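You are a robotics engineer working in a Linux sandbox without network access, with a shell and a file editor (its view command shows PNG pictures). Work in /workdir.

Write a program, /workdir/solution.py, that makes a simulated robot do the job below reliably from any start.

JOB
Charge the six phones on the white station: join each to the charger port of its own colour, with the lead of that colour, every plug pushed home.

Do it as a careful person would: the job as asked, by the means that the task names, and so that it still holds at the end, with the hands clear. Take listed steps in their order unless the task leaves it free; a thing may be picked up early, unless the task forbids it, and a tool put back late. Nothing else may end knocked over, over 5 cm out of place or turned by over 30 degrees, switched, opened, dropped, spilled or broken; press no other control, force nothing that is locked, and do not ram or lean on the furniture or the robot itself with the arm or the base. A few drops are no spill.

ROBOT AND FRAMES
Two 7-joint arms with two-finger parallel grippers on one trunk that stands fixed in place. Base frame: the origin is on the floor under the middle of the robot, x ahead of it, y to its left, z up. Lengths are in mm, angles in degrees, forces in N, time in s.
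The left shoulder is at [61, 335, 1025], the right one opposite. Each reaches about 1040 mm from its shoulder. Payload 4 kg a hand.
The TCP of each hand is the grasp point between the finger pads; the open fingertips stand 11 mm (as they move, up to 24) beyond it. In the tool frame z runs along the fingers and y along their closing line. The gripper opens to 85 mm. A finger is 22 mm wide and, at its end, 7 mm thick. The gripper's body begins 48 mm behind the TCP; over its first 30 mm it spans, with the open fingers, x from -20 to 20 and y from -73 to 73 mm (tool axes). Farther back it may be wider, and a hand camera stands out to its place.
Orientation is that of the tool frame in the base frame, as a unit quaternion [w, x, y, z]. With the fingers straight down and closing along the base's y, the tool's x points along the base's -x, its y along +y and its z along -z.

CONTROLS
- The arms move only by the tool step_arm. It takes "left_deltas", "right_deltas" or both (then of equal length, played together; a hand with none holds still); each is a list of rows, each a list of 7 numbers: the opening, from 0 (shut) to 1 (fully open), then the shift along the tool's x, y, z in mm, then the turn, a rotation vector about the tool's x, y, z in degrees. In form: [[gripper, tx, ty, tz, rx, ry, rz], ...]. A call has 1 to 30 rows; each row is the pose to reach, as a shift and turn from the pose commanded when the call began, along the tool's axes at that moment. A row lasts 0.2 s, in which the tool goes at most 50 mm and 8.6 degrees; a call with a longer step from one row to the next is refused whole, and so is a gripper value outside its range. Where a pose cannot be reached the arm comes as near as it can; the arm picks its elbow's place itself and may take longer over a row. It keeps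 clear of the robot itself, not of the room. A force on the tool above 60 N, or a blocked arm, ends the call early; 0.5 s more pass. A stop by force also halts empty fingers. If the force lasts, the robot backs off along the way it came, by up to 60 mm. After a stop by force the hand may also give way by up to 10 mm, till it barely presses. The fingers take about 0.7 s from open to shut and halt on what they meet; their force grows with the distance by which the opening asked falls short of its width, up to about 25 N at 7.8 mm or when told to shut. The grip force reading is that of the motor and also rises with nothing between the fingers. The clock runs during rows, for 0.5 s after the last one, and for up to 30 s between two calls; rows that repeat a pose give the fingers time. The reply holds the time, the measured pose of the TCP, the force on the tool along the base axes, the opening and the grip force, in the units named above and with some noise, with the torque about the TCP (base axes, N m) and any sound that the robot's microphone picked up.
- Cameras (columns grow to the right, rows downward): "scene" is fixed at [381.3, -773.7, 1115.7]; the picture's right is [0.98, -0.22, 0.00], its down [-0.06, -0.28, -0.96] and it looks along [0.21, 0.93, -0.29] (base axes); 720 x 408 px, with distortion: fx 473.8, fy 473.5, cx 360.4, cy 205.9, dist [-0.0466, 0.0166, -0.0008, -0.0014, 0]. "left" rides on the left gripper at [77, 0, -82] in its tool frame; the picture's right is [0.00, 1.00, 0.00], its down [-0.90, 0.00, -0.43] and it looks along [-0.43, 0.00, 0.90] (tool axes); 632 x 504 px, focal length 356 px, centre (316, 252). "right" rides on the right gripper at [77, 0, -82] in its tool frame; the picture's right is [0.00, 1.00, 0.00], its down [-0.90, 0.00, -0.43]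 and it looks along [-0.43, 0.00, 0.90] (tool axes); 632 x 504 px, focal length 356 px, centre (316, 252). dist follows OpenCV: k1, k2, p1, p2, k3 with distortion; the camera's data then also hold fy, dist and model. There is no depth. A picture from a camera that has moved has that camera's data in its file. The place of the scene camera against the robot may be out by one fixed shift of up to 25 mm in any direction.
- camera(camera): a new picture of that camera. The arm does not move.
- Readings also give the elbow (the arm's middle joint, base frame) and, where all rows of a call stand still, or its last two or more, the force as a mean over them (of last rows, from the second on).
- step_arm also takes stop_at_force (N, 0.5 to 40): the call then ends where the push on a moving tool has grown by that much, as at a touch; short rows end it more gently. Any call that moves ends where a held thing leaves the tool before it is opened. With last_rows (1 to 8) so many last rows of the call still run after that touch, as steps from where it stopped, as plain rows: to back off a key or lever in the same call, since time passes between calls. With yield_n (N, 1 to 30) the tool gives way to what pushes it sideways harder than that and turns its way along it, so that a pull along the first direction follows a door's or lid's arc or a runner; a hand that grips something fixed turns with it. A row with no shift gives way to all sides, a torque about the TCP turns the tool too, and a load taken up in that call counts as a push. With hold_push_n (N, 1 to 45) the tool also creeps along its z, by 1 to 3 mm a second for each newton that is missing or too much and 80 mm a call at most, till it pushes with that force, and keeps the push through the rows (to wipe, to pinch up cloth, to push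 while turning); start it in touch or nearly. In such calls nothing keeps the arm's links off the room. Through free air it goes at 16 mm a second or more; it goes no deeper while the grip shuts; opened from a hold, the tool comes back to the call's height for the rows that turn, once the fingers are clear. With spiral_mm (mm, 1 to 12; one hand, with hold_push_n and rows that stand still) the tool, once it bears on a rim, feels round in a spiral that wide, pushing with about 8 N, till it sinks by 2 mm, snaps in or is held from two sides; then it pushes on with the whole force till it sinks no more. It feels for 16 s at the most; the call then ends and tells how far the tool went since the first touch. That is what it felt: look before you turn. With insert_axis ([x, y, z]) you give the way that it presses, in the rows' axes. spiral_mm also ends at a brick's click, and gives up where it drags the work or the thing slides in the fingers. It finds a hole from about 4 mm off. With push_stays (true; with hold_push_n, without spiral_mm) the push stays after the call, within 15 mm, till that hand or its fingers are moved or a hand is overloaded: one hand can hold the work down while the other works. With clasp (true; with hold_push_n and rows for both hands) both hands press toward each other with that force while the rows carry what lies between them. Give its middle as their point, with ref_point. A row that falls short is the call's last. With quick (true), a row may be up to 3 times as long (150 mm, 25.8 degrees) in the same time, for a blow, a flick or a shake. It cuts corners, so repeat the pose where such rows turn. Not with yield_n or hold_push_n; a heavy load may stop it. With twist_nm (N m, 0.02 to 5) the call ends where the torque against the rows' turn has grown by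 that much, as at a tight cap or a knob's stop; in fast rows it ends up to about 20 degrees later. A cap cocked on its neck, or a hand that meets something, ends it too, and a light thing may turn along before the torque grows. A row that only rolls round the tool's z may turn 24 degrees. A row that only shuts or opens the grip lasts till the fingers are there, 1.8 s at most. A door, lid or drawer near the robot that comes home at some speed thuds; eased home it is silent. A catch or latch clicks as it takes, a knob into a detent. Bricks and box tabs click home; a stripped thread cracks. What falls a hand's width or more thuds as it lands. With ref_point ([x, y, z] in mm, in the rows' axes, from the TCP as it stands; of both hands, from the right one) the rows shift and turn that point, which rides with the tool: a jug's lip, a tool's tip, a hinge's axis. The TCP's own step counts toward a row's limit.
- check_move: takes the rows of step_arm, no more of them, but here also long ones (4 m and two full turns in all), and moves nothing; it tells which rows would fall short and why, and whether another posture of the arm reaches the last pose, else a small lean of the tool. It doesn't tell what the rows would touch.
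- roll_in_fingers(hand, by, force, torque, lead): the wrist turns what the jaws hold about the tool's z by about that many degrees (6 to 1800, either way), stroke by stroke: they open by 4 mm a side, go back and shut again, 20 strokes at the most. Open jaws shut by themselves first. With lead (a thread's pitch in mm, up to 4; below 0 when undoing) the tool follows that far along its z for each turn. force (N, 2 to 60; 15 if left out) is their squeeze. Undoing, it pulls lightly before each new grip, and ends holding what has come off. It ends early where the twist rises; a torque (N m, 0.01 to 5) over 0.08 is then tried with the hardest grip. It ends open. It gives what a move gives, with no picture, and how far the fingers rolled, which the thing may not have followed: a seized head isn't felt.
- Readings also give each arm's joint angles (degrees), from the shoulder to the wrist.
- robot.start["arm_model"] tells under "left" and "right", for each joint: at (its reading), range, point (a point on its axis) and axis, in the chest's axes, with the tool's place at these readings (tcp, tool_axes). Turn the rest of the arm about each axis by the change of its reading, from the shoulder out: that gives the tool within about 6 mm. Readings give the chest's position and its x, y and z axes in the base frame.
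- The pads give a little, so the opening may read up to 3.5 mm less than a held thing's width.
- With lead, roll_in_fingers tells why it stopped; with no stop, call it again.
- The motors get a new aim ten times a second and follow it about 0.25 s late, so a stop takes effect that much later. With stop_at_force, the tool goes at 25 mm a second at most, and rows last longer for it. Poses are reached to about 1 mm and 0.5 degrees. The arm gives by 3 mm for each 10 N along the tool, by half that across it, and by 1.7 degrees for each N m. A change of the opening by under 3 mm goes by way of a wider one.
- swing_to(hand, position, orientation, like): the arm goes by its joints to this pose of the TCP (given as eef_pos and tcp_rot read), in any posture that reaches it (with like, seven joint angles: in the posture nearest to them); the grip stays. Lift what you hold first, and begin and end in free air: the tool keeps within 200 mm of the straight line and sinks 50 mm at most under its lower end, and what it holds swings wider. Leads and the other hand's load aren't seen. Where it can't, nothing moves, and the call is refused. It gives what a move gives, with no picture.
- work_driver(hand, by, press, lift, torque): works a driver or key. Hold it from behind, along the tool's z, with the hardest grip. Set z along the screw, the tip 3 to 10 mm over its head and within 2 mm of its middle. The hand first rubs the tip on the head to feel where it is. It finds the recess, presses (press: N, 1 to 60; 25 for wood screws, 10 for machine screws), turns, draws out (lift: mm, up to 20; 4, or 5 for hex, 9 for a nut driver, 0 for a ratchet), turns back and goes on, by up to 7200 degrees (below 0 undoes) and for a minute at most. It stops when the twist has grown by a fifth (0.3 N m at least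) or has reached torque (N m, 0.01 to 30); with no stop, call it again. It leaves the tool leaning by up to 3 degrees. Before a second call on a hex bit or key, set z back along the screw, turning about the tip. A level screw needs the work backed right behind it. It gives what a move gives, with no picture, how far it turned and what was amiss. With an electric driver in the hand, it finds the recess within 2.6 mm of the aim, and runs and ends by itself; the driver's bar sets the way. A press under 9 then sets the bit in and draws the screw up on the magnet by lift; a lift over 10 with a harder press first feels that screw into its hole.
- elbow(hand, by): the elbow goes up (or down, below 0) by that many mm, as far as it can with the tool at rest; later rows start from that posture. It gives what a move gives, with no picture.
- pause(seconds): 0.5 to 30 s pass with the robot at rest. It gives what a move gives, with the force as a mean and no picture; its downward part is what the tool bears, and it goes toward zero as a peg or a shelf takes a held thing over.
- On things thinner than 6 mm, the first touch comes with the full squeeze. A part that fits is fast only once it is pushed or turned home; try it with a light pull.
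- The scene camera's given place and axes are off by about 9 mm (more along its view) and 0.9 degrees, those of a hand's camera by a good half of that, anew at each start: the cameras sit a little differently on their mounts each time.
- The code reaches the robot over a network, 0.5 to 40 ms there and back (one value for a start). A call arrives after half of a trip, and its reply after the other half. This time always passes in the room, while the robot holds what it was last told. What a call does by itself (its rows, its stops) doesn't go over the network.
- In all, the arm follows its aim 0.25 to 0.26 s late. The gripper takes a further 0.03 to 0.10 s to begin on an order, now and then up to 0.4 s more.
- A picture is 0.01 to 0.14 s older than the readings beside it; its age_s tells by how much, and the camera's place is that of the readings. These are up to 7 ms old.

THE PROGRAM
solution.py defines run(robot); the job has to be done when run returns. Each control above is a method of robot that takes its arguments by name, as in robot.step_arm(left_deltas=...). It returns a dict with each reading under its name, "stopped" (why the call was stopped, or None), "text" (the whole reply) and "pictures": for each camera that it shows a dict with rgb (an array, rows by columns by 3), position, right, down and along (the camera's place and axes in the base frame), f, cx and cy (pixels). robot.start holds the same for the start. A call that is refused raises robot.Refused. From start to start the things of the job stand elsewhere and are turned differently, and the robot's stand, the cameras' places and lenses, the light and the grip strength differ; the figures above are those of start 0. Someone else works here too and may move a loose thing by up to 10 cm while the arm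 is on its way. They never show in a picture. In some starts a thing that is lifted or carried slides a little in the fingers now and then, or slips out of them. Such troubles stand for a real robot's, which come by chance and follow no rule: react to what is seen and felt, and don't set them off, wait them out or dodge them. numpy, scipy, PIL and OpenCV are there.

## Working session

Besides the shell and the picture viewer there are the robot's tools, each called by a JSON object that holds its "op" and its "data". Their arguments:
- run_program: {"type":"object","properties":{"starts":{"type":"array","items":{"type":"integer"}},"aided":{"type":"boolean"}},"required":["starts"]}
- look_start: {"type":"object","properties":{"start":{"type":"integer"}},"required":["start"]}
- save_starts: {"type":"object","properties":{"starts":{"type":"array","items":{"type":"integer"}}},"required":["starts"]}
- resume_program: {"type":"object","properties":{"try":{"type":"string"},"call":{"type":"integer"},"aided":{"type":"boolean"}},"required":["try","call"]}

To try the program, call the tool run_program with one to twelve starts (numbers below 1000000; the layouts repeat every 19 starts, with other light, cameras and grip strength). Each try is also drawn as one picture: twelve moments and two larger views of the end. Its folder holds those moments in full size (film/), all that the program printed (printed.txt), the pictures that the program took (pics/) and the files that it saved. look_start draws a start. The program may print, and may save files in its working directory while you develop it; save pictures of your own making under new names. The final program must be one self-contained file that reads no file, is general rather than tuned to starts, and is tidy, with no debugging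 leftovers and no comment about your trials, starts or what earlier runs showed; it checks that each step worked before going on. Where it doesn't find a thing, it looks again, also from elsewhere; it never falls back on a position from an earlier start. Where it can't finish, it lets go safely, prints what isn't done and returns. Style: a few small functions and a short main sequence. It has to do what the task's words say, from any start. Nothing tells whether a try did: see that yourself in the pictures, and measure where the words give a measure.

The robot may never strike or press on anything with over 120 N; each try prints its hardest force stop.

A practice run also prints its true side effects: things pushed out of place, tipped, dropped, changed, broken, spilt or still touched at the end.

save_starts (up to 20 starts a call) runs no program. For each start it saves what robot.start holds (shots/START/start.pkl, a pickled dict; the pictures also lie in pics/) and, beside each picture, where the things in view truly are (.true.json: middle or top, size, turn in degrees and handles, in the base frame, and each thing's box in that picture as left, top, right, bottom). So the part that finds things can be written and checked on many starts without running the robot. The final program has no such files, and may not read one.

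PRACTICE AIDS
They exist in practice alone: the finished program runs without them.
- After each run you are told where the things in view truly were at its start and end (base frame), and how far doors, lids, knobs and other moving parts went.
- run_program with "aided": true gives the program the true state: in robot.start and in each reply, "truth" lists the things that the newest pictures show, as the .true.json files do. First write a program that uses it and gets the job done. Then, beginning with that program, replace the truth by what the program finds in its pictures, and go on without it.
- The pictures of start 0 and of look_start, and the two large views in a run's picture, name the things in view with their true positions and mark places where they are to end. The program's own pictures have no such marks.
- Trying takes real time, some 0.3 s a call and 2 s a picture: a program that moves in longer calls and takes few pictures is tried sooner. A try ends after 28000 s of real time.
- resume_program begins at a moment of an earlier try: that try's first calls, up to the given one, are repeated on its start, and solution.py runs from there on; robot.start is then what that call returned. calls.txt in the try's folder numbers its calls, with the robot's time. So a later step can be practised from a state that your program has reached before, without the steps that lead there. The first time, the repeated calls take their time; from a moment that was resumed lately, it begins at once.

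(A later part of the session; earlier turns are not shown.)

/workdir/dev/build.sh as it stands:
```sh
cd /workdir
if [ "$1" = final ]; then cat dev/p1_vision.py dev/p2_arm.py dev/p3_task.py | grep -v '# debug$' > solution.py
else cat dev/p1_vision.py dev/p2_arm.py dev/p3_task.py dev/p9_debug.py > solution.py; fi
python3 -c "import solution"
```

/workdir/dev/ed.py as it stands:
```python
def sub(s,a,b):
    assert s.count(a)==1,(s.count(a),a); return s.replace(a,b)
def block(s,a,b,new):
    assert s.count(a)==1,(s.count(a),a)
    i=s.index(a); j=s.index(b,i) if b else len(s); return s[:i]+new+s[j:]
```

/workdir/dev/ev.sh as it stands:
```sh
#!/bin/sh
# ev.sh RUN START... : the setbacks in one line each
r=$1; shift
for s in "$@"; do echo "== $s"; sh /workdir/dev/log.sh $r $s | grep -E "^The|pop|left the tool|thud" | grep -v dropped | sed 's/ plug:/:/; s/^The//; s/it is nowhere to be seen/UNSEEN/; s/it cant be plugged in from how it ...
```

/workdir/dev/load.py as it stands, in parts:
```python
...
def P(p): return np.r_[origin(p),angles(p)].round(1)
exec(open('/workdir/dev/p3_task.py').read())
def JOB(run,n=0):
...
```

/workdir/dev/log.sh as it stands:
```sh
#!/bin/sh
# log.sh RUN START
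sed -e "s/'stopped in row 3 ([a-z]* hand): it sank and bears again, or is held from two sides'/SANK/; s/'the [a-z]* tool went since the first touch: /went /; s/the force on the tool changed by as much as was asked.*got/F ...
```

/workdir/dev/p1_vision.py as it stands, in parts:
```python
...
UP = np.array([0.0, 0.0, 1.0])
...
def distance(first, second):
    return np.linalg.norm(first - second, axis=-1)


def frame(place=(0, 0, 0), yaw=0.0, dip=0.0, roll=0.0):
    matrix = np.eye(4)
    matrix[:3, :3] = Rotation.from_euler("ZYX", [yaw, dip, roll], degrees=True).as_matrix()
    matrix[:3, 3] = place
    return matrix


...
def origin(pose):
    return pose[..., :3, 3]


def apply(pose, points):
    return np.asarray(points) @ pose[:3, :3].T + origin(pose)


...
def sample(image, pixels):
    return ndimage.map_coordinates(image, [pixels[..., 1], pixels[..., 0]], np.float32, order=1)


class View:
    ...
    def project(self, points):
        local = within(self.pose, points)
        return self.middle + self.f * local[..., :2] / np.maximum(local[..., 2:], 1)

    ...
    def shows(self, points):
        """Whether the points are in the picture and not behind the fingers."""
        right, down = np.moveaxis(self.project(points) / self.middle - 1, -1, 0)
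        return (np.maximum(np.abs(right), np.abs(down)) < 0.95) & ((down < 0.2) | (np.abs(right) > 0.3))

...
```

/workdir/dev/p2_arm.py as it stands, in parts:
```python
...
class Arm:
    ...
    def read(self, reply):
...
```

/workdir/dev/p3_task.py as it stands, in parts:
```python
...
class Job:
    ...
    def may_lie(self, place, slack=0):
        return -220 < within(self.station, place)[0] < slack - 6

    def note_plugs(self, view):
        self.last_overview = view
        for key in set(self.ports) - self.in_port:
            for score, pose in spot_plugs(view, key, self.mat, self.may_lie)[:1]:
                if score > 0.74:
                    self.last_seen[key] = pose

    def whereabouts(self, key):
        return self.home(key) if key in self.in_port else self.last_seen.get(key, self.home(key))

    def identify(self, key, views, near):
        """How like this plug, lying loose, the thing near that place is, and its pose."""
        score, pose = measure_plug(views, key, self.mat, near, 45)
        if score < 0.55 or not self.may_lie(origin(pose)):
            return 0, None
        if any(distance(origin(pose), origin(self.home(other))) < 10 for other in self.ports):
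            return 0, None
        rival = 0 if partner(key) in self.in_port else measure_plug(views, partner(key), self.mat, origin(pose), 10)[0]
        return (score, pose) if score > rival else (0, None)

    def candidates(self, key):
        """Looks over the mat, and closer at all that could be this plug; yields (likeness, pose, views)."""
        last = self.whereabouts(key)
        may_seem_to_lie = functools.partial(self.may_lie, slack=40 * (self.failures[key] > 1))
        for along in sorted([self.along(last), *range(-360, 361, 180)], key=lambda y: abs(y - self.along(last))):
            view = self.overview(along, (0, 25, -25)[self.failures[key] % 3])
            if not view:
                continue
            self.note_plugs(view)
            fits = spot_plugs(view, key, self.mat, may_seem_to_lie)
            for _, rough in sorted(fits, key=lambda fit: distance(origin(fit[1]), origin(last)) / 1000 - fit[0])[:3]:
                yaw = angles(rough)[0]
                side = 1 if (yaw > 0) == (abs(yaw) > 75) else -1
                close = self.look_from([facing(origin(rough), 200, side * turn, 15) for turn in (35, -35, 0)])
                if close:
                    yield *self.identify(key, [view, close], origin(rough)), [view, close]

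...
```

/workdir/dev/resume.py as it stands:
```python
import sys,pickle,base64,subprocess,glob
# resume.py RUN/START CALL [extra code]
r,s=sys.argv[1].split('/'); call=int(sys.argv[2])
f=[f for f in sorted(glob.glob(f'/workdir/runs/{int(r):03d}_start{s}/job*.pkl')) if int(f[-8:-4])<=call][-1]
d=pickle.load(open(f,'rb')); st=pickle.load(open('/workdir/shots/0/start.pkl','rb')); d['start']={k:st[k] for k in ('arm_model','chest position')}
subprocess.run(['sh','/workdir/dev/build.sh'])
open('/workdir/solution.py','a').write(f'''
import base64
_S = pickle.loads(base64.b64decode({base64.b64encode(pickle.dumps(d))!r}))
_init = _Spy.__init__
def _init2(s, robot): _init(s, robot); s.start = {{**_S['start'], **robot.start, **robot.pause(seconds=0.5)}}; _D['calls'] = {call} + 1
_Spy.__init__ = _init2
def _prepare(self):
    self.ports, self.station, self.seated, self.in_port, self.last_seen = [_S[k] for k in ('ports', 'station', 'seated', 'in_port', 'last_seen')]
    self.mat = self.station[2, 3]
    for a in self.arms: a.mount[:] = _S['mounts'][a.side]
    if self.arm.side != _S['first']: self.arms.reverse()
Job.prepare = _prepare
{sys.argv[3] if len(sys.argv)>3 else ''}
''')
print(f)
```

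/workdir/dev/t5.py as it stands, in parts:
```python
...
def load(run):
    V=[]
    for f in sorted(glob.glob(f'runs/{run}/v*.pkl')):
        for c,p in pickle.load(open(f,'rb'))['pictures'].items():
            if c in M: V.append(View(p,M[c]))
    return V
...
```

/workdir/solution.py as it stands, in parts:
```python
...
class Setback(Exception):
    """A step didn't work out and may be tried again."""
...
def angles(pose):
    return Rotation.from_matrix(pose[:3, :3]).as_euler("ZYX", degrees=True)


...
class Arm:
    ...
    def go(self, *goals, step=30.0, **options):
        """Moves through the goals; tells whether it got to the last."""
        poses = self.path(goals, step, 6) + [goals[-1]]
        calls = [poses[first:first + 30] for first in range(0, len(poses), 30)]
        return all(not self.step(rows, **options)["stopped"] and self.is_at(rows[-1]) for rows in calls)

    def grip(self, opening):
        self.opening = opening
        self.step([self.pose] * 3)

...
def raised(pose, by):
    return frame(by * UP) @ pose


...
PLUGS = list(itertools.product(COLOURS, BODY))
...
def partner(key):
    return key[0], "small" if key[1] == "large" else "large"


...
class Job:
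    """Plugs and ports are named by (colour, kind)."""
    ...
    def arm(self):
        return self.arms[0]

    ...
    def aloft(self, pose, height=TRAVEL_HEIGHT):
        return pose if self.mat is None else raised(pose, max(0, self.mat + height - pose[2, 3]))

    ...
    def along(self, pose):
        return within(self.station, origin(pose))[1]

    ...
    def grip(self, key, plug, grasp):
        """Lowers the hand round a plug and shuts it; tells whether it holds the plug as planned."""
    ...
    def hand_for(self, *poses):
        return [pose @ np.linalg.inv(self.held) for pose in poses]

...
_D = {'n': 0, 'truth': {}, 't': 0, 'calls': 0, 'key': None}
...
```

View /tmp/a.png

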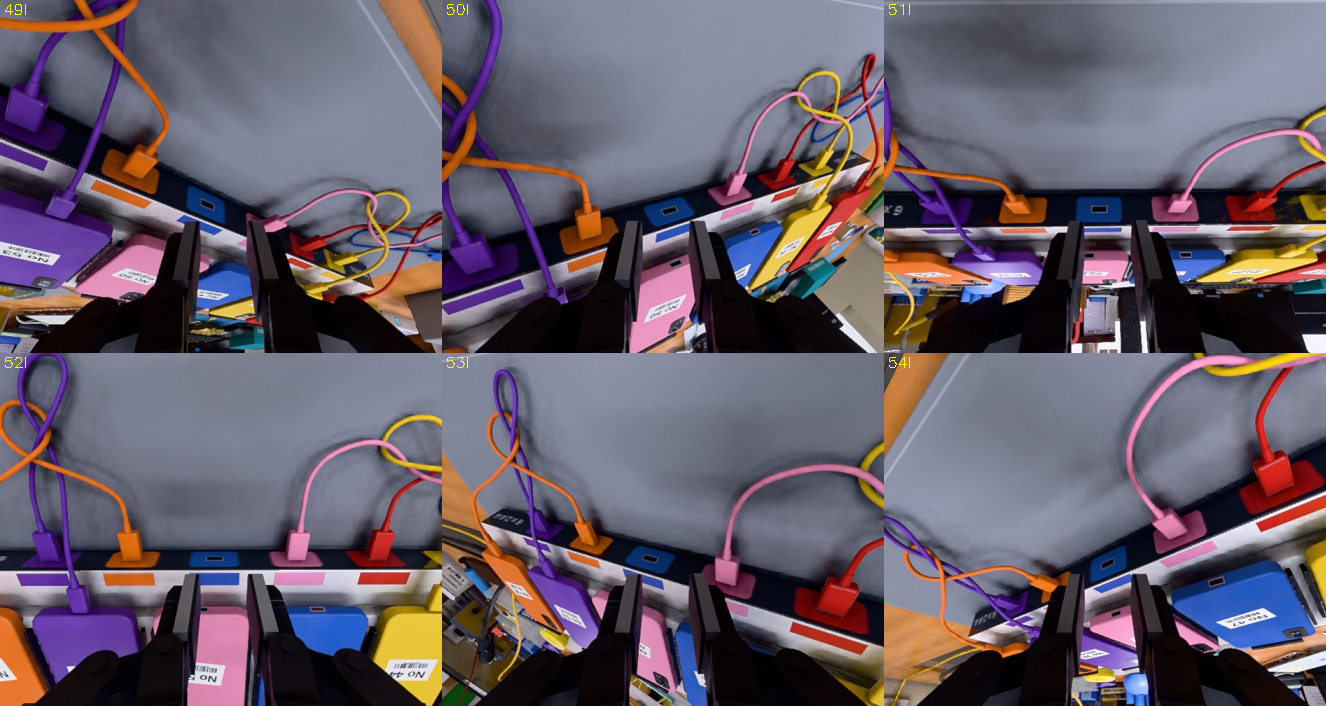

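```bash
cd /workdir; cat > /tmp/e.py <<'E'
exec(open('/workdir/dev/ed.py').read())
f='/workdir/dev/p3_task.py'; s=open(f).read()
s=sub(s,'''        if score < 0.55 or not self.may_lie(origin(pose)):
            return 0, None
''','''        label = self.ports[key[0], "large"] + 12 * UP
        if score < 0.55 or not self.may_lie(origin(pose)) or distance(origin(pose), label) < 24:
            return 0, None
''')
s=sub(s,'''    def whereabouts(self, key):
''','''    def note_overhang(self, view, key):
        """Where its cable runs off the front of the mat, a plug is taken to hang below."""
        edge = apply(self.station, np.mgrid[-160:-159, -400:401:2, 2:3].reshape(3, -1).T)
        crossing = edge[(sample(view.masks[key[0]], view.project(edge)) > 0.5) & view.shows(edge)]
        if 0 < len(crossing) < 8:
            self.last_seen[key] = frame(crossing[0])

    def whereabouts(self, key):
''')
s=sub(s,'''            self.note_plugs(view)
            fits =''','''            self.note_overhang(view, key)
            self.note_plugs(view)
            fits =''')
open(f,'w').write(s)
E
python3 /tmp/e.py; tail -5 runs/022_start179/calls.txt | cut -c1-100; ls runs/022_start179/job*|tail -2; python3 dev/resume.py 22/179 1044 "PLUGS[:] = [k for k in PLUGS if k[0]=='blue']; TRIES=3
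_p2 = Job.prepare
def _p3(self): _p2(self); self.stuck['blue','small']=1
Job.prepare=_p3
Job.verify = lambda self: True"
```

```text
1044 1964.5 s step_arm
1045 1964.6 s check_move
1046 1966.5 s step_arm
1047 1966.5 s camera
1048 1970.7 s step_arm
runs/022_start179/job0974.pkl
runs/022_start179/job1044.pkl
/workdir/runs/022_start179/job1044.pkl
```

```bash
cd /workdir; cat > dev/p8_hard.py <<'E'


# ======== practice harness: leaves plugs in awkward places, to test the recovery ========
_mv = Job.move
_F = {'done': set(), 'rng': None}
TRIES = 4
_prep = Job.prepare
def _prepare(self):
    _prep(self); PLUGS[:] = [k for k in PLUGS if k[0] in ('red', 'yellow')]
    rng = _F['rng'] = np.random.default_rng(int(self.arm.robot.start['pictures']['left']['rgb'].sum()))
    _F['plan'] = {'red': rng.choice(['side', 'wedge', 'ledge']), 'yellow': rng.choice(['over', 'over', 'wedge', 'side'])}
Job.prepare = _prepare
def _move(self, *goals, **o):
    key = _D['key']
    if self.held is None or o.get('step') != 20 or key[0] in _F['done']: return _mv(self, *goals, **o)
    what = _F['plan'][key[0]]; rng = _F['rng']
    if (what == 'side') == (partner(key) in self.seated): return _mv(self, *goals, **o)
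    _F['done'].add(key[0]); here = self.arm.pose @ self.held; y = self.along(self.whereabouts(partner(key))); yaw = angles(here)[0]
    if what == 'side': p = self.last_seen[partner(key)] @ frame((0, rng.uniform(-9, 9), 22), rng.uniform(-20, 20))
    if what == 'wedge': p = frame(apply(self.station, [-24, y + rng.choice([-14, 14]), 45]), rng.uniform(-25, 25))
    if what == 'ledge': p = frame(apply(self.station, [3, y + rng.uniform(-60, 60), 75]), rng.uniform(-40, 40))
    if what == 'over': p = frame(apply(self.station, [-245, y + rng.uniform(-90, -30), 30]), np.sign(yaw) * 100)
    self.arm.go(*self.hand_for(self.aloft(here, 78), self.aloft(p, 78), p), step=20)
    self.arm.grip(26); self.arm.go(raised(self.arm.pose, 30)); self.arm.grip(0)
    print('The DROP', key, what)
    raise Setback('dropped')
Job.move = _move
E
sh dev/build.sh; cat dev/p8_hard.py >> solution.py; python3 -c "import solution"
```

```text
(no output)
```

{"op": "run_program", "data": {"starts": [190,191,192,193,194,195,196,197], "aided": true}}

```text
start 190: the program ran to its end; ended at 1829 s after 847 calls; force stops 0; side effects: none; picture: runs/023_start190/film.png
truly, at the start (base frame, mm): red lead middle [633.0, -112.0, 770.0]; large red plug middle [614.0, -18.0, 772.0], turned 0.0 degrees; small red plug middle [654.0, -22.0, 771.0], turned 0.0 degrees; yellow lead middle [561.0, -325.0, 770.0]; large yellow plug middle [541.0, -231.0, 772.0], turned 0.0 degrees; small yellow plug middle [581.0, -235.0, 771.0], turned 0.0 degrees; blue lead middle [634.0, 100.0, 770.0]; large blue plug middle [615.0, 195.0, 772.0], turned 0.0 degrees; small blue plug middle [655.0, 191.0, 771.0], turned 0.0 degrees; pink lead middle [562.0, 101.0, 770.0]; large pink plug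 middle [543.0, 195.0, 772.0], turned 0.0 degrees; small pink plug middle [583.0, 191.0, 771.0], turned 0.0 degrees; purple lead middle [633.0, -325.0, 770.0]; large purple plug middle [613.0, -231.0, 772.0], turned 0.0 degrees; small purple plug middle [653.0, -235.0, 771.0], turned 0.0 degrees; orange lead middle [562.0, -112.0, 770.0]
truly, at the end (base frame, mm): red lead middle [609.0, 155.0, 796.0]; large red plug middle [692.0, 109.0, 808.0], turned -131.0 degrees; small red plug middle [675.0, 125.0, 822.0], turned -86.0 degrees; yellow lead middle [607.0, 38.0, 818.0]; large yellow plug middle [676.0, 77.0, 789.0], turned -90.0 degrees; small yellow plug middle [700.0, 40.0, 824.0], turned 90.0 degrees; blue lead middle [634.0, 100.0, 770.0]; large blue plug middle [615.0, 195.0, 772.0], turned 0.0 degrees; small blue plug middle [655.0, 191.0, 771.0], turned 0.0 degrees; pink lead middle [562.0, 101.0, 770.0]; large pink plug middle [543.0, 195.0, 772.0], turned -2.0 degrees; small pink plug middle [583.0, 192.0, 771.0], turned 0.0 degrees; purple lead middle [633.0, -325.0, 770.0]; large purple plug middle [613.0, -231.0, 772.0], turned 0.0 degrees; small purple plug middle [653.0, -235.0, 771.0], turned 0.0 degrees; orange lead middle [562.0, -112.0, 770.0]
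2 drops 11 setbacks ['Not plugged in: large red plug.\n'] real 3391 sim 1828.9 pics 228

start 191: the program ran to its end; ended at 1350 s after 681 calls; force stops 0; side effects: none; picture: runs/023_start191/film.png
truly, at the start (base frame, mm): red lead middle [645.0, -50.0, 770.0]; large red plug middle [625.0, 44.0, 772.0], turned 0.0 degrees; small red plug middle [665.0, 41.0, 771.0], turned 0.0 degrees; yellow lead middle [573.0, -263.0, 770.0]; large yellow plug middle [553.0, -169.0, 772.0], turned 0.0 degrees; small yellow plug middle [593.0, -172.0, 771.0], turned 0.0 degrees; blue lead middle [645.0, 163.0, 770.0]; large blue plug middle [625.0, 257.0, 772.0], turned 0.0 degrees; small blue plug middle [665.0, 254.0, 771.0], turned 0.0 degrees; pink lead middle [573.0, 163.0, 770.0]; large pink plug middle [553.0, 257.0, 772.0], turned 0.0 degrees; small pink plug middle [593.0, 254.0, 771.0], turned 0.0 degrees; purple lead middle [645.0, -263.0, 770.0]; large purple plug middle [625.0, -169.0, 772.0], turned 0.0 degrees; small purple plug middle [665.0, -172.0, 771.0], turned 0.0 degrees; orange lead middle [573.0, -50.0, 770.0]
truly, at the end (base frame, mm): red lead middle [650.0, 130.0, 798.0]; large red plug middle [688.0, 74.0, 788.0], turned -95.0 degrees; small red plug middle [712.0, 189.0, 823.0], turned -88.0 degrees; yellow lead middle [622.0, 126.0, 803.0]; large yellow plug middle [688.0, 140.0, 788.0], turned 88.0 degrees; small yellow plug middle [712.0, 104.0, 824.0], turned -91.0 degrees; blue lead middle [645.0, 163.0, 770.0]; large blue plug middle [625.0, 257.0, 772.0], turned 0.0 degrees; small blue plug middle [665.0, 254.0, 771.0], turned 0.0 degrees; pink lead middle [573.0, 163.0, 770.0]; large pink plug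 middle [553.0, 257.0, 772.0], turned 0.0 degrees; small pink plug middle [591.0, 254.0, 771.0], turned 2.0 degrees; purple lead middle [645.0, -263.0, 770.0]; large purple plug middle [625.0, -169.0, 772.0], turned 0.0 degrees; small purple plug middle [665.0, -172.0, 771.0], turned 0.0 degrees; orange lead middle [573.0, -50.0, 770.0]
2 drops 9 setbacks ['Not plugged in: small red plug, small yellow plug.\n'] real 3027 sim 1350.1 pics 160

start 192: the program ran to its end; ended at 1349 s after 763 calls; force stops 0; side effects: none; picture: runs/023_start192/film.png
truly, at the start (base frame, mm): red lead middle [585.0, -113.0, 770.0]; large red plug middle [564.0, -19.0, 772.0], turned 0.0 degrees; small red plug middle [604.0, -22.0, 771.0], turned 0.0 degrees; yellow lead middle [514.0, -327.0, 770.0]; large yellow plug middle [494.0, -233.0, 772.0], turned 0.0 degrees; small yellow plug middle [534.0, -236.0, 771.0], turned 0.0 degrees; blue lead middle [583.0, 99.0, 770.0]; large blue plug middle [563.0, 194.0, 772.0], turned 0.0 degrees; small blue plug middle [603.0, 191.0, 771.0], turned 0.0 degrees; pink lead middle [511.0, 99.0, 770.0]; large pink plug middle [491.0, 193.0, 772.0], turned 0.0 degrees; small pink plug middle [531.0, 190.0, 771.0], turned 0.0 degrees; purple lead middle [586.0, -326.0, 770.0]; large purple plug middle [566.0, -232.0, 772.0], turned 0.0 degrees; small purple plug middle [606.0, -235.0, 771.0], turned 0.0 degrees; orange lead middle [513.0, -114.0, 770.0]
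truly, at the end (base frame, mm): red lead middle [570.0, 80.0, 788.0]; large red plug middle [626.0, 9.0, 788.0], turned -90.0 degrees; small red plug middle [650.0, 127.0, 824.0], turned -89.0 degrees; yellow lead middle [546.0, 33.0, 790.0]; large yellow plug middle [625.0, 77.0, 789.0], turned -90.0 degrees; small yellow plug middle [639.0, 34.0, 822.0], turned -76.0 degrees; blue lead middle [584.0, 100.0, 770.0]; large blue plug middle [563.0, 194.0, 772.0], turned 0.0 degrees; small blue plug middle [604.0, 192.0, 771.0], turned 1.0 degrees; pink lead middle [511.0, 99.0, 770.0]; large pink plug middle [491.0, 193.0, 772.0], turned 0.0 degrees; small pink plug middle [531.0, 190.0, 771.0], turned 0.0 degrees; purple lead middle [586.0, -326.0, 770.0]; large purple plug middle [566.0, -232.0, 772.0], turned 0.0 degrees; small purple plug middle [606.0, -235.0, 771.0], turned 0.0 degrees; orange lead middle [515.0, -114.0, 770.0]
2 drops 11 setbacks ['Not plugged in: small yellow plug.\n'] real 2705 sim 1349.0 pics 195

start 193: the program ran to its end; ended at 2467 s after 1064 calls; force stops 0; side effects: none; picture: runs/023_start193/film.png
truly, at the start (base frame, mm): red lead middle [636.0, -110.0, 770.0]; large red plug middle [615.0, -16.0, 772.0], turned 1.0 degrees; small red plug middle [655.0, -19.0, 771.0], turned 1.0 degrees; yellow lead middle [566.0, -324.0, 770.0]; large yellow plug middle [545.0, -230.0, 772.0], turned 1.0 degrees; small yellow plug middle [585.0, -233.0, 771.0], turned 1.0 degrees; blue lead middle [634.0, 103.0, 770.0]; large blue plug middle [613.0, 197.0, 772.0], turned 1.0 degrees; small blue plug middle [653.0, 194.0, 771.0], turned 1.0 degrees; pink lead middle [562.0, 102.0, 770.0]; large pink plug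 middle [541.0, 196.0, 772.0], turned 1.0 degrees; small pink plug middle [581.0, 193.0, 771.0], turned 1.0 degrees; purple lead middle [638.0, -323.0, 770.0]; large purple plug middle [617.0, -229.0, 772.0], turned 1.0 degrees; small purple plug middle [657.0, -232.0, 771.0], turned 1.0 degrees; orange lead middle [564.0, -111.0, 770.0]
truly, at the end (base frame, mm): red lead middle [615.0, 143.0, 795.0]; large red plug middle [693.0, 105.0, 808.0], turned -112.0 degrees; small red plug middle [701.0, 131.0, 823.0], turned -90.0 degrees; yellow lead middle [579.0, 22.0, 787.0]; small yellow plug middle [701.0, 43.0, 823.0], turned -89.0 degrees; blue lead middle [634.0, 103.0, 770.0]; large blue plug middle [614.0, 197.0, 772.0], turned 0.0 degrees; small blue plug middle [654.0, 194.0, 771.0], turned 0.0 degrees; pink lead middle [562.0, 102.0, 770.0]; large pink plug middle [540.0, 197.0, 772.0], turned 1.0 degrees; small pink plug middle [582.0, 193.0, 771.0], turned 1.0 degrees; purple lead middle [638.0, -323.0, 770.0]; large purple plug middle [617.0, -229.0, 772.0], turned 1.0 degrees; small purple plug middle [657.0, -232.0, 771.0], turned 0.0 degrees; orange lead middle [564.0, -111.0, 770.0]; large orange plug middle [543.0, -17.0, 772.0], turned 1.0 degrees
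2 drops 15 setbacks ['Not plugged in: large red plug, large yellow plug.\n'] real 4417 sim 2467.4 pics 288

start 194: the program ran to its end; ended at 1462 s after 758 calls; force stops 0; side effects: none; picture: runs/023_start194/film.png
truly, at the start (base frame, mm): red lead middle [629.0, -15.0, 770.0]; large red plug middle [610.0, 79.0, 772.0], turned 0.0 degrees; small red plug middle [650.0, 76.0, 771.0], turned 0.0 degrees; yellow lead middle [558.0, -228.0, 770.0]; large yellow plug middle [538.0, -134.0, 772.0], turned 0.0 degrees; small yellow plug middle [578.0, -137.0, 771.0], turned 0.0 degrees; blue lead middle [630.0, 198.0, 770.0]; large blue plug middle [610.0, 292.0, 772.0], turned 0.0 degrees; small blue plug middle [650.0, 289.0, 771.0], turned 0.0 degrees; pink lead middle [558.0, 198.0, 770.0]; large pink plug middle [538.0, 292.0, 772.0], turned 0.0 degrees; small pink plug middle [578.0, 289.0, 771.0], turned 0.0 degrees; purple lead middle [630.0, -228.0, 770.0]; large purple plug middle [610.0, -134.0, 772.0], turned 0.0 degrees; small purple plug middle [650.0, -137.0, 771.0], turned 0.0 degrees; orange lead middle [558.0, -15.0, 770.0]
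truly, at the end (base frame, mm): red lead middle [545.0, 173.0, 774.0]; large red plug middle [619.0, 231.0, 774.0], turned -45.0 degrees; small red plug middle [618.0, 213.0, 784.0], turned -72.0 degrees; yellow lead middle [613.0, 129.0, 797.0]; large yellow plug middle [672.0, 175.0, 788.0], turned 90.0 degrees; small yellow plug middle [695.0, 138.0, 823.0], turned -92.0 degrees; blue lead middle [629.0, 199.0, 770.0]; large blue plug middle [610.0, 292.0, 772.0], turned 0.0 degrees; small blue plug middle [650.0, 292.0, 771.0], turned -1.0 degrees; pink lead middle [558.0, 198.0, 770.0]; large pink plug middle [538.0, 292.0, 772.0], turned 0.0 degrees; small pink plug middle [578.0, 289.0, 771.0], turned 0.0 degrees; purple lead middle [630.0, -228.0, 770.0]; large purple plug middle [610.0, -134.0, 772.0], turned 0.0 degrees; small purple plug middle [650.0, -137.0, 771.0], turned 0.0 degrees; orange lead middle [558.0, -15.0, 770.0]
2 drops 16 setbacks ['Not plugged in: large red plug, small red plug.\n'] real 2946 sim 1462.2 pics 190

start 195: the program ran to its end; ended at 2360 s after 1128 calls; force stops 0; side effects: none; picture: runs/023_start195/film.png
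truly, at the start (base frame, mm): red lead middle [645.0, 0.0, 770.0]; large red plug middle [625.0, 94.0, 772.0], turned 0.0 degrees; small red plug middle [665.0, 91.0, 771.0], turned 0.0 degrees; yellow lead middle [573.0, -213.0, 770.0]; large yellow plug middle [553.0, -119.0, 772.0], turned 0.0 degrees; small yellow plug middle [593.0, -122.0, 771.0], turned 0.0 degrees; blue lead middle [645.0, 213.0, 770.0]; large blue plug middle [625.0, 307.0, 772.0], turned 0.0 degrees; small blue plug middle [665.0, 304.0, 771.0], turned 0.0 degrees; pink lead middle [573.0, 213.0, 770.0]; large pink plug middle [553.0, 307.0, 772.0], turned 0.0 degrees; small pink plug middle [593.0, 304.0, 771.0], turned 0.0 degrees; purple lead middle [645.0, -213.0, 770.0]; large purple plug middle [625.0, -119.0, 772.0], turned 0.0 degrees; small purple plug middle [665.0, -122.0, 771.0], turned 0.0 degrees; orange lead middle [573.0, 0.0, 770.0]
truly, at the end (base frame, mm): red lead middle [619.0, 187.0, 798.0]; large red plug middle [689.0, 123.0, 788.0], turned 89.0 degrees; small red plug middle [714.0, 240.0, 823.0], turned -90.0 degrees; yellow lead middle [620.0, 196.0, 799.0]; large yellow plug middle [689.0, 191.0, 789.0], turned -90.0 degrees; small yellow plug middle [687.0, 221.0, 776.0], turned -28.0 degrees; blue lead middle [645.0, 213.0, 770.0]; large blue plug middle [625.0, 307.0, 772.0], turned 0.0 degrees; small blue plug middle [665.0, 304.0, 771.0], turned 0.0 degrees; pink lead middle [573.0, 213.0, 770.0]; large pink plug middle [553.0, 307.0, 772.0], turned 0.0 degrees; small pink plug middle [593.0, 304.0, 771.0], turned 0.0 degrees; purple lead middle [645.0, -213.0, 770.0]; large purple plug middle [625.0, -119.0, 772.0], turned 0.0 degrees; small purple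 plug middle [665.0, -122.0, 771.0], turned 0.0 degrees; orange lead middle [573.0, 0.0, 770.0]
2 drops 17 setbacks ['Not plugged in: small yellow plug.\n'] real 4439 sim 2360.2 pics 270

start 196: the program ran to its end; ended at 1738 s after 877 calls; force stops 0; side effects: none; picture: runs/023_start196/film.png
truly, at the start (base frame, mm): red lead middle [535.0, -172.0, 770.0]; large red plug middle [515.0, -78.0, 772.0], turned 0.0 degrees; small red plug middle [555.0, -82.0, 771.0], turned 0.0 degrees; yellow lead middle [463.0, -385.0, 770.0]; large yellow plug middle [443.0, -291.0, 772.0], turned 0.0 degrees; small yellow plug middle [483.0, -294.0, 771.0], turned 0.0 degrees; blue lead middle [535.0, 40.0, 770.0]; large blue plug middle [515.0, 135.0, 772.0], turned 0.0 degrees; small blue plug middle [555.0, 131.0, 771.0], turned 0.0 degrees; pink lead middle [463.0, 40.0, 770.0]; large pink plug middle [443.0, 135.0, 772.0], turned 0.0 degrees; small pink plug middle [483.0, 132.0, 771.0], turned 0.0 degrees; purple lead middle [535.0, -385.0, 770.0]; large purple plug middle [515.0, -291.0, 772.0], turned 0.0 degrees; small purple plug middle [555.0, -295.0, 771.0], turned 0.0 degrees; orange lead middle [463.0, -172.0, 770.0]
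truly, at the end (base frame, mm): red lead middle [434.0, 68.0, 775.0]; large red plug middle [532.0, 84.0, 773.0], turned -104.0 degrees; small red plug middle [515.0, 52.0, 780.0], turned -80.0 degrees; yellow lead middle [473.0, -52.0, 783.0]; large yellow plug middle [402.0, -62.0, 665.0], turned 58.0 degrees; small yellow plug middle [601.0, -20.0, 823.0], turned -90.0 degrees; blue lead middle [535.0, 40.0, 770.0]; large blue plug middle [515.0, 135.0, 772.0], turned 0.0 degrees; small blue plug middle [555.0, 132.0, 771.0], turned 1.0 degrees; pink lead middle [463.0, 41.0, 770.0]; large pink plug middle [443.0, 135.0, 772.0], turned 0.0 degrees; small pink plug middle [483.0, 132.0, 771.0], turned 0.0 degrees; purple lead middle [535.0, -385.0, 770.0]; large purple plug middle [515.0, -291.0, 772.0], turned 0.0 degrees; small purple plug middle [555.0, -295.0, 771.0], turned 0.0 degrees; orange lead middle [463.0, -172.0, 770.0]
2 drops 14 setbacks ['Not plugged in: large red plug, large yellow plug.\n'] real 3240 sim 1737.5 pics 241

start 197: the program ran to its end; ended at 1698 s after 898 calls; force stops 0; side effects: none; picture: runs/023_start197/film.png
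truly, at the start (base frame, mm): red lead middle [539.0, -118.0, 770.0]; large red plug middle [518.0, -24.0, 772.0], turned 1.0 degrees; small red plug middle [558.0, -27.0, 771.0], turned 1.0 degrees; yellow lead middle [470.0, -332.0, 770.0]; large yellow plug middle [449.0, -238.0, 772.0], turned 1.0 degrees; small yellow plug middle [489.0, -241.0, 771.0], turned 1.0 degrees; blue lead middle [537.0, 95.0, 770.0]; large blue plug middle [516.0, 189.0, 772.0], turned 1.0 degrees; small blue plug middle [556.0, 186.0, 771.0], turned 1.0 degrees; pink lead middle [465.0, 94.0, 770.0]; large pink plug middle [444.0, 188.0, 772.0], turned 1.0 degrees; small pink plug middle [484.0, 185.0, 771.0], turned 1.0 degrees; purple lead middle [542.0, -331.0, 770.0]; large purple plug middle [521.0, -237.0, 772.0], turned 1.0 degrees; small purple plug middle [561.0, -240.0, 771.0], turned 1.0 degrees; orange lead middle [468.0, -119.0, 770.0]
truly, at the end (base frame, mm): red lead middle [521.0, 49.0, 784.0]; large red plug middle [580.0, 4.0, 789.0], turned -89.0 degrees; small red plug middle [517.0, -33.0, 772.0], turned -139.0 degrees; yellow lead middle [476.0, 33.0, 782.0]; large yellow plug middle [397.0, 32.0, 666.0], turned 50.0 degrees; small yellow plug middle [604.0, 35.0, 823.0], turned -90.0 degrees; blue lead middle [537.0, 95.0, 770.0]; large blue plug middle [516.0, 189.0, 772.0], turned 1.0 degrees; small blue plug middle [556.0, 186.0, 771.0], turned 0.0 degrees; pink lead middle [465.0, 94.0, 770.0]; large pink plug middle [444.0, 188.0, 772.0], turned 1.0 degrees; small pink plug middle [484.0, 185.0, 771.0], turned 1.0 degrees; purple lead middle [542.0, -331.0, 770.0]; large purple plug middle [521.0, -237.0, 772.0], turned 1.0 degrees; small purple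 plug middle [561.0, -240.0, 771.0], turned 1.0 degrees; orange lead middle [468.0, -119.0, 770.0]
2 drops 18 setbacks ['Not plugged in: small red plug, large yellow plug.\n'] real 3241 sim 1698.3 pics 232
```

```bash
cd /workdir; sed -i 's/"^The|pop/"^The|draw out|pop/' dev/ev.sh; sh dev/ev.sh 23 190 191 192 193 194 195 196 197
```

```text
== 190
DROP redL ledge|2 L red: UNSEEN.|draw out 6 83 662. 119. 768. 607. 133. 820. -7. -|L red: UNSEEN.|DROP yellowS side|3 S yellow: UNSEEN.|L yellow: HOWLAY.|L red: UNSEEN.|draw out 6 44 607. 133. 768. 551. 151. 796. -31. |2 L red: UNSEEN.|draw out 6 36 551. 151. 768. 646. 126. 839. 178. |L red: UNSEEN.|
== 191
DROP redL wedge|L red: UNSEEN.|L red: HOWLAY.|# 214 438.6 heard: pop|DROP yellowL wedge|2 L yellow: MISSED.|draw out 6 22 666. 88. 767. 638. 28. 811. -16. 5.|L yellow: HOWLAY.|2 S yellow: it didnt snap home.|S red: MISSED.|S yellow: it didnt snap home.|
== 192
DROP redL wedge|2 L red: MISSED.|# 145 277.1 heard: pop|draw out 6 36 624. 99. 768. 597. 190. 796. -83. 4|L red: HOWLAY.|DROP yellowS side|S yellow: HOWLAY.|# 334 638.4 went 7.8 -4 -2.3 row 3 right: the hel|S yellow: it slipped out of the fingers.|2 S yellow: UNSEEN.|draw out 6 108 654. 36. 768. 580. 76. 805. 6. -19|2 S yellow: UNSEEN.|draw out 6 122 580. 76. 768. 531. 12. 806. 30. -3|S yellow: UNSEEN.|S red: HOWLAY.|
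== 193
DROP redL wedge|2 L red: UNSEEN.|draw out 6 79 658. 135. 768. 587. 138. 809. -10. |L red: UNSEEN.|DROP yellowL over|6 L yellow: UNSEEN.|draw out 6 4 530. -7. 768. 574. -0. 817. -148. 9.|L yellow: UNSEEN.|L red: UNSEEN.|draw out 6 20 587. 138. 768. 566. 183. 794. -137.|2 L red: UNSEEN.|draw out 6 30 587. 138. 768. 564. 181. 794. -130.|L red: UNSEEN.|S red: it didnt snap home.|
== 194
DROP redL ledge|L red: UNSEEN.|L red: it is no longer where it was.|draw out 6 20 610. 235. 768. 553. 251. 794. 10. -|L red: UNSEEN.|DROP yellowL wedge|L yellow: HOWLAY.|L red: UNSEEN.|draw out 6 6 553. 251. 768. 555. 204. 795. 137. 3|L red: UNSEEN.|L red: it is no longer where it was.|draw out 6 71 667. 119. 768. 595. 192. 831. 33. -|L red: MISSED.|5 S red: MISSED.|# 714 1411.5 row 3 left: the held thing left the |2 S red: MISSED.|# 746 1447.7 row 3 left: the held thing left the |S red: MISSED.|
== 195
DROP redS side|2 S red: UNSEEN.|draw out 6 10 622. 94. 767. 569. -2. 793. 63. -4.|S red: it is no longer where it was.|# 264 617.9 row 3 left: the held thing left the t|L red: it slipped out of the fingers.|L red: it is no longer where it was.|2 L red: MISSED.|DROP yellowS side|4 S yellow: UNSEEN.|draw out 6 44 540. 158. 767. 565. 198. 794. 180. |2 S yellow: UNSEEN.|draw out 6 16 565. 198. 767. 574. 154. 803. 164. |S yellow: NOREACH.|S red: it is no longer where it was.|draw out 6 26 607. 38. 767. 630. -18. 792. 100. -|L red: HOWLAY.|L yellow: it didnt snap home.|
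== 196
DROP redL ledge|2 L red: UNSEEN.|draw out 6 117 593. 13. 768. 536. 65. 832. 3. -35|L red: UNSEEN.|DROP yellowL over|2 L yellow: UNSEEN.|draw out 6 18 405. 37. 768. 439. -68. 808. 179. 2|5 L yellow: UNSEEN.|L red: UNSEEN.|draw out 6 120 579. 129. 768. 505. 82. 807. -41. |2 L red: MISSED.|draw out 6 96 558. 54. 768. 516. 75. 798. -25. 3.|L red: MISSED.|
== 197
DROP redL ledge|# 154 308 heard: pop|L red: OTHER.|2 L red: MISSED.|DROP yellowL over|2 L yellow: UNSEEN.|draw out 6 10 432. -17. 768. 473. -8. 815. -153. |3 L yellow: UNSEEN.|draw out 6 1 552. -72. 768. 509. 27. 798. -121. -|2 L yellow: UNSEEN.|# 774 1558.3 row 3 left: the held thing left the |5 S red: MISSED.|# 854 1647.8 row 3 left: the held thing left the |2 S red: MISSED.|# 886 1683.6 row 3 left: the held thing left the |S red: MISSED.|
```

```bash
cd /workdir; for s in 191 194 197; do echo == $s; sh dev/log.sh 23 $s | awk '/inspect/{f=1} f' | grep -v route | head -34 | cut -c1-95; done; echo == 192;  sh dev/log.sh 23 192 | grep -B14 -A8 "the hel" | cut -c1-130
```

```text
== 191
 inspect redL 0.7
 inspect yellowS 17.4
 inspect yellowL -1.0
 inspect redS 7.9
509 v=124 plug_in yellowS
 inspect yellowS 16.5
 grip left 42.5 0 True -29 -0. -7. 0. short -0.4 0.2 0.8 12.3
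 # 524 1104.8 went 3.3 1.6 0.9
 pushed False 12.2
TheS yellow plug: it didnt snap home.
528 v=127 plug_in yellowS
 inspect yellowS 17.8
 grip left 42.5 0 True -29 -0. -7. 0. short -0.2 0.9 -0.1 12.2
 # 543 1142.8 went 2.2 0.3 0.0
 pushed False 15.0
TheS yellow plug: it didnt snap home.
547 v=130 plug_in yellowS
 inspect yellowS -1.8
 grip left 42.5 -5 True -26 -0. -7. 0. short 0.2 -0.8 -0.4 13.0
 # 556 1174.4 went 0.2 2.7 0.8
 pushed False -1.9
558 v=131 plug_in redS
 inspect redS 7.6
 # 571 1191.4 "row 6 left: FORCE"
 grip left 42.5 0 True -29 -0. -7. 0. short 0.2 -0.3 6.2 0
TheS red plug: the fingers missed it.
573 v=134 plug_in redS
 inspect redS None
 m 138 139 140 redS 0.91 658.5 22.2 773.8 -59.9 17.3 -0.3 658 23 775 -60 17
 grip left 20.5 -5 True -2 -0. -15. 0. short 1.4 0.5 0.9 12.7
 hold -0.7 0 0.4 0.04
 # 603 1239.2 went 7.2 -0.3 1.7 heard: snap SANK
 inspect redL -0.6
 inspect yellowS 12.0
== 194
 inspect yellowS -0.7
 inspect yellowL -0.8
 inspect redS 18.2
620 v=163 plug_in redS
 inspect redS 18.0
 grip left 42.5 0 True -29 0. -7. -0. short 0.9 -1. 1.1 0.0
TheS red plug: the fingers missed it.
636 v=166 plug_in redS
 inspect redS 18.4
 grip left 42.5 -5 True -26 0. -7. -0. short -0.1 0.8 1.3 0.0
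TheS red plug: the fingers missed it.
652 v=169 plug_in redS
 inspect redS 22.6
 grip left 42.5 0 True -17 0. -7. -0. short -0.4 -0.9 -0.7 0.0
TheS red plug: the fingers missed it.
668 v=172 plug_in redS
 inspect redS 22.7
 grip left 42.5 -5 True -14 0. -7. -0. short 0.4 -0. -0.9 0.0
TheS red plug: the fingers missed it.
684 v=175 plug_in redS
 inspect redS 24.7
 grip left 42.5 0 True -5 0. -7. -0. short -0.3 -1. 0.6 0.1
TheS red plug: the fingers missed it.
700 v=178 plug_in redS
 inspect redS 24.5
 # 714 1411.5 row 3 left: the held thing left the tool
 grip left 42.5 -5 True -2 0. -7. -0. short 1.6 1. 1.1 0.0
TheS red plug: the fingers missed it.
716 v=181 plug_in redS
 inspect redS 31.0
 grip left 42.5 0 True 7 0. -7. -0. short 1.6 0.4 0.3 0.1
TheS red plug: the fingers missed it.
732 v=184 plug_in redS
 inspect redS 31.2
== 197
 inspect redL -2.0
 inspect yellowS -1.6
 inspect redS 22.4
760 v=205 plug_in redS
 inspect redS 22.9
 # 774 1558.3 row 3 left: the held thing left the tool
 grip left 42.5 0 True -29 0. -7. -0. short -0.3 -0.1 0.7 0.1
TheS red plug: the fingers missed it.
776 v=208 plug_in redS
 inspect redS 26.4
 grip left 42.5 -5 True -26 0. -7. -0. short 0.1 -0.8 0.9 0.1
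TheS red plug: the fingers missed it.
792 v=211 plug_in redS
 inspect redS 27.0
 grip left 42.5 0 True -17 0. -7. -0. short 1.1 0.2 0.1 0.0
TheS red plug: the fingers missed it.
808 v=214 plug_in redS
 inspect redS 27.3
 grip left 42.5 -5 True -14 0. -7. -0. short -0.2 0.5 -0.6 0.0
TheS red plug: the fingers missed it.
824 v=217 plug_in redS
 inspect redS 30.0
 grip left 42.5 0 True -5 0. -7. -0. short 0.5 0.6 0.4 0.0
TheS red plug: the fingers missed it.
840 v=220 plug_in redS
 inspect redS 31.3
 # 854 1647.8 row 3 left: the held thing left the tool
 grip left 42.5 -5 True -2 0. -7. -0. short -0.1 0.6 -0. 0.0
TheS red plug: the fingers missed it.
856 v=223 plug_in redS
 inspect redS 32.7
 grip left 42.5 0 True 7 0. -7. -0. short -0.8 0.3 0.7 0.0
TheS red plug: the fingers missed it.
872 v=226 plug_in redS
== 192
 m 69 70 yellowS 0.78 590.6 -86.6 787.9 93.6 11.2 -5.4 551 -211 775 127 3
 route 2
 m 69 70 71 yellowL 0.94 599.2 -79.6 774. 94.8 10. -2.9 599 -81 774 95 10
 route 2
 grip right 24 0 True -5 -0. -7. 3. short 0.2 0.1 -0.1 16.1
 hold -1.6 1 -1.4 0.05
 # 311 592.9 went 7.7 0 0.9 heard: snap SANK
313 v=72 plug_in yellowS
 route 2
 m 73 74 75 yellowS 0.93 502.1 -188.6 773.7 -98.5 2.2 -13.9 503 -188 773 -97 3
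 route 2
 # 326 619.7 "row 6 right: FORCE"
 grip right 20.5 0 True 6 0. -7. 0. short -0.2 1. 3. 12.2
 hold -0.5 2 0.2 0.03
 # 334 638.4 went 7.8 -4 -2.3 row 3 right: the held thing left the tool
TheS yellow plug: it slipped out of the fingers.
336 v=76 plug_in yellowS
 m 77 78 yellowS 0 None 647 38 820 3 -10
 m 79 80 yellowS 0.61 649.6 85.8 801.9 78.5 13.9 46.2 647 38 820 3 -10
 m 79 81 yellowS 0 None 647 38 820 3 -10
 m 82 83 yellowS 0.57 647.5 85.3 802.7 111.1 -24.3 47.2 647 38 820 3 -10
 m 82 84 yellowS 0 None 647 38 820 3 -10
 m 85 86 yellowS 0.6 648.6 69.8 803.2 -82.8 7.9 -40.9 647 38 820 3 -10
```

```bash
cd /workdir; python3 - <<'E'
import pickle,cv2,numpy as np
L=[(191,125),(191,131),(194,164),(197,206),(192,76),(192,77),(190,30),(196,30),(193,30)]
ims=[]
for s,n in L:
    d=pickle.load(open(f'/workdir/runs/023_start{s}/v{n:03d}.pkl','rb')); im=cv2.imdecode(d['pic']['rgb'],1)[...,::-1][60:360,90:540].copy()
    cv2.putText(im,f'{s}/{n}',(3,14),0,.5,(0,255,255),1); ims.append(im)
    print(s,n,[(k,t['centre'],t['yaw'],t.get('tilt')) for k,t in d['truth'].items() if 'plug' in k and (('yellow' if s in(191,192) else 'red') in k)])
cv2.imwrite('/tmp/a.png',np.vstack([np.hstack(ims[i:i+3]) for i in (0,3,6)]))
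E
```

```text
191 125 [('large yellow plug', [687.0, 140.0, 789.0], 90.0, 86), ('small yellow plug', [709.0, 100.0, 823.0], -85.0, 91)]
191 131 [('large yellow plug', [687.0, 140.0, 788.0], 90.0, 89), ('small yellow plug', [711.0, 102.0, 824.0], -93.0, 89)]
194 164 [('large red plug', [639.0, 238.0, 790.0], -22.0, 35), ('small red plug', [652.0, 223.0, 823.0], -76.0, 92)]
197 206 [('large red plug', [580.0, 4.0, 789.0], -89.0, 87), ('small red plug', [517.0, -33.0, 772.0], -139.0, 90)]
192 76 [('large yellow plug', [626.0, 77.0, 789.0], -89.0, 88), ('small yellow plug', [611.0, 38.0, 825.0], -91.0, 90)]
192 77 [('large yellow plug', [626.0, 77.0, 789.0], -89.0, 88), ('small yellow plug', [647.0, 38.0, 820.0], -87.0, 100)]
190 30 [('large red plug', [691.0, 100.0, 808.0], -128.0, 90), ('small red plug', [701.0, 128.0, 824.0], -91.0, 89)]
196 30 [('large red plug', [589.0, 15.0, 808.0], -134.0, 102), ('small red plug', [601.0, 67.0, 824.0], -90.0, 89)]
193 30 [('large red plug', [688.0, 106.0, 808.0], -113.0, 90), ('small red plug', [700.0, 130.0, 823.0], -90.0, 91)]
```

View /tmp/a.png

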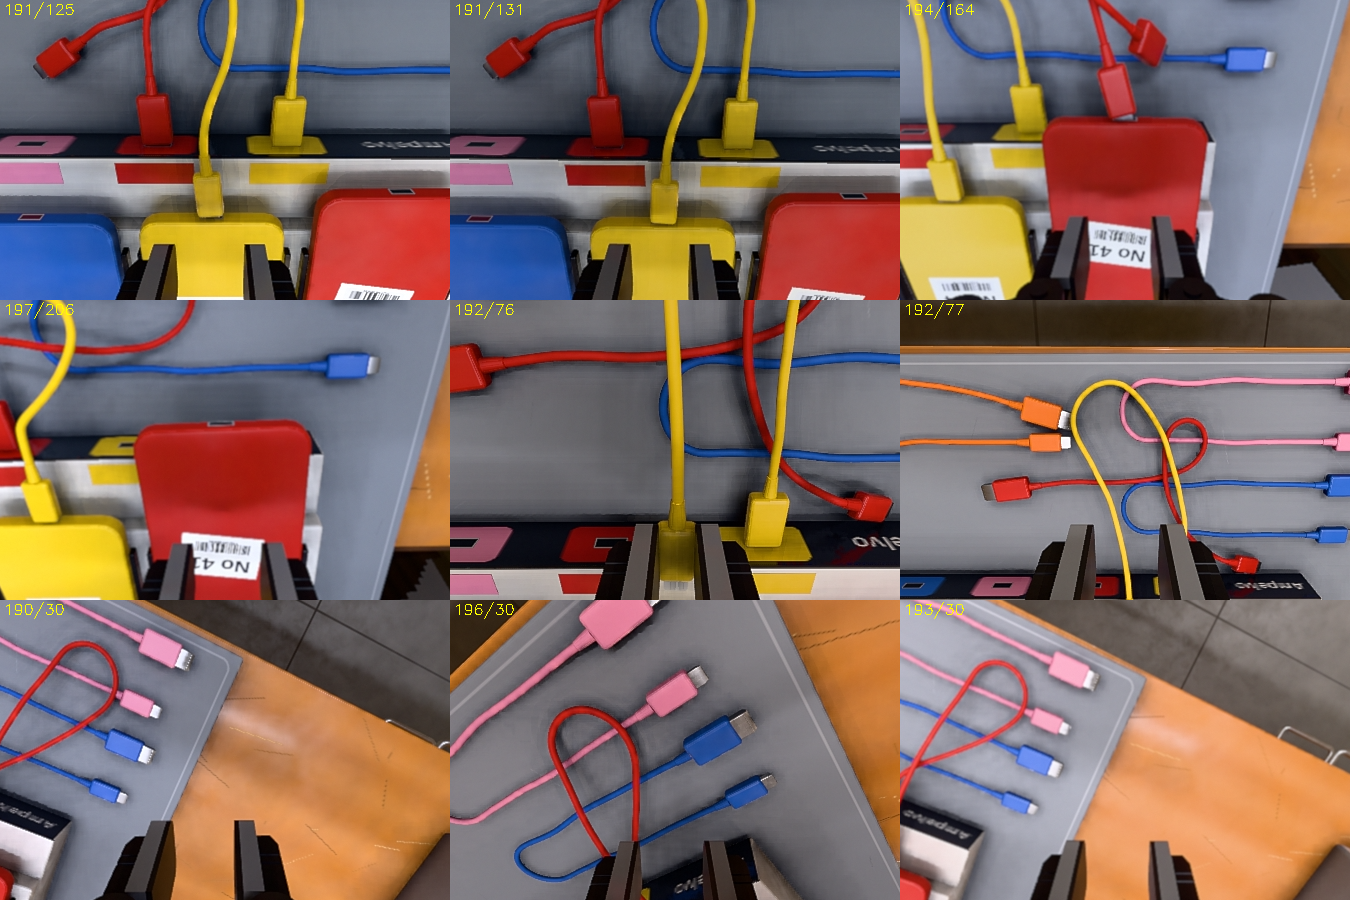

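```bash
cd /workdir; python3 - <<'E'
import glob,re
for f in sorted(glob.glob('runs/0[12]*/log.txt')):
    if int(f[5:8])<12 or int(f[5:8]) in (20,21,22): continue
    L=open(f).read().split('\n')
    for i,l in enumerate(L):
        if 'left the tool' in l or 'slid in' in l:
            j=max(k for k in range(i) if 'plug_in' in L[k]); seg=L[j:i]
            g=[x for x in seg if ' grip ' in x]
            if not g: continue
            phase='push' if 'went since' in l else 'slid' if 'slid in' in l else 'aim' if any(' hold ' in x for x in seg) else 'carry'
            rt=[x.strip() for x in seg if 'route' in x][-1:]
            nth=sum(' grip ' in x for x in L[:i])
            print(f[5:-8],nth,re.sub(r"[(',)]",'',L[j].split('plug_in')[1]),rt,phase,re.findall(r'row \d+',l),g[-1].split('short')[1])
E
```

```text
013_start14 9  pink large [] slid []  -0.4 15.9
013_start9 3  yellow small [] slid []  0.9 12.5
013_start9 15  pink small [] slid []  -0.0 12.6
016_start121 3  yellow small ['route 16'] carry ['row 8']  [-1.2 -0.5  1.3] 12.4
016_start125 10  blue small ['route 16'] carry ['row 8']  [-0.3 -0.7  1.8] 12.2
017_start129 13  pink large ['route 2'] slid []  [-0.1  0.7  1.2] 16.1
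017_start129 25  blue small ['route 0'] carry ['row 21']  [ 1.1 -0.9  0.4] 4.4
017_start129 29  pink large ['route 2'] slid []  [-0.4  1.1  0.7] 16.2
017_start129 32  red small ['route 2'] slid []  [ 0.1 -0.8  1.1] 14.2
018_start153 3  yellow small ['route 16'] slid []  [ 0.9 -2.1  0.6] 12.4
018_start155 12  pink small ['route 2'] push ['row 3']  [ 1.5 -0.6 -0.4] 13.0
018_start156 6  purple small ['route 2'] carry ['row 7']  [0.8 0.2 0.5] 12.3
018_start160 8  orange small ['route 2'] carry ['row 8']  [-0.2  0.4  0.8] 12.3
019_start179 22  pink small ['route 2'] slid []  [ 0.1 -0.7  0.1] 13.4
019_start180 12  orange small ['route 2'] carry ['row 5']  [ 0.4 -4.8  2.6] 12.2
023_start192 9  yellow small ['route 2'] push ['row 3']  [-0.2  1.   3. ] 12.2
023_start195 2  red large ['route 2'] carry ['row 3']  [-0.3 -3.7  9.6] 6.5
```

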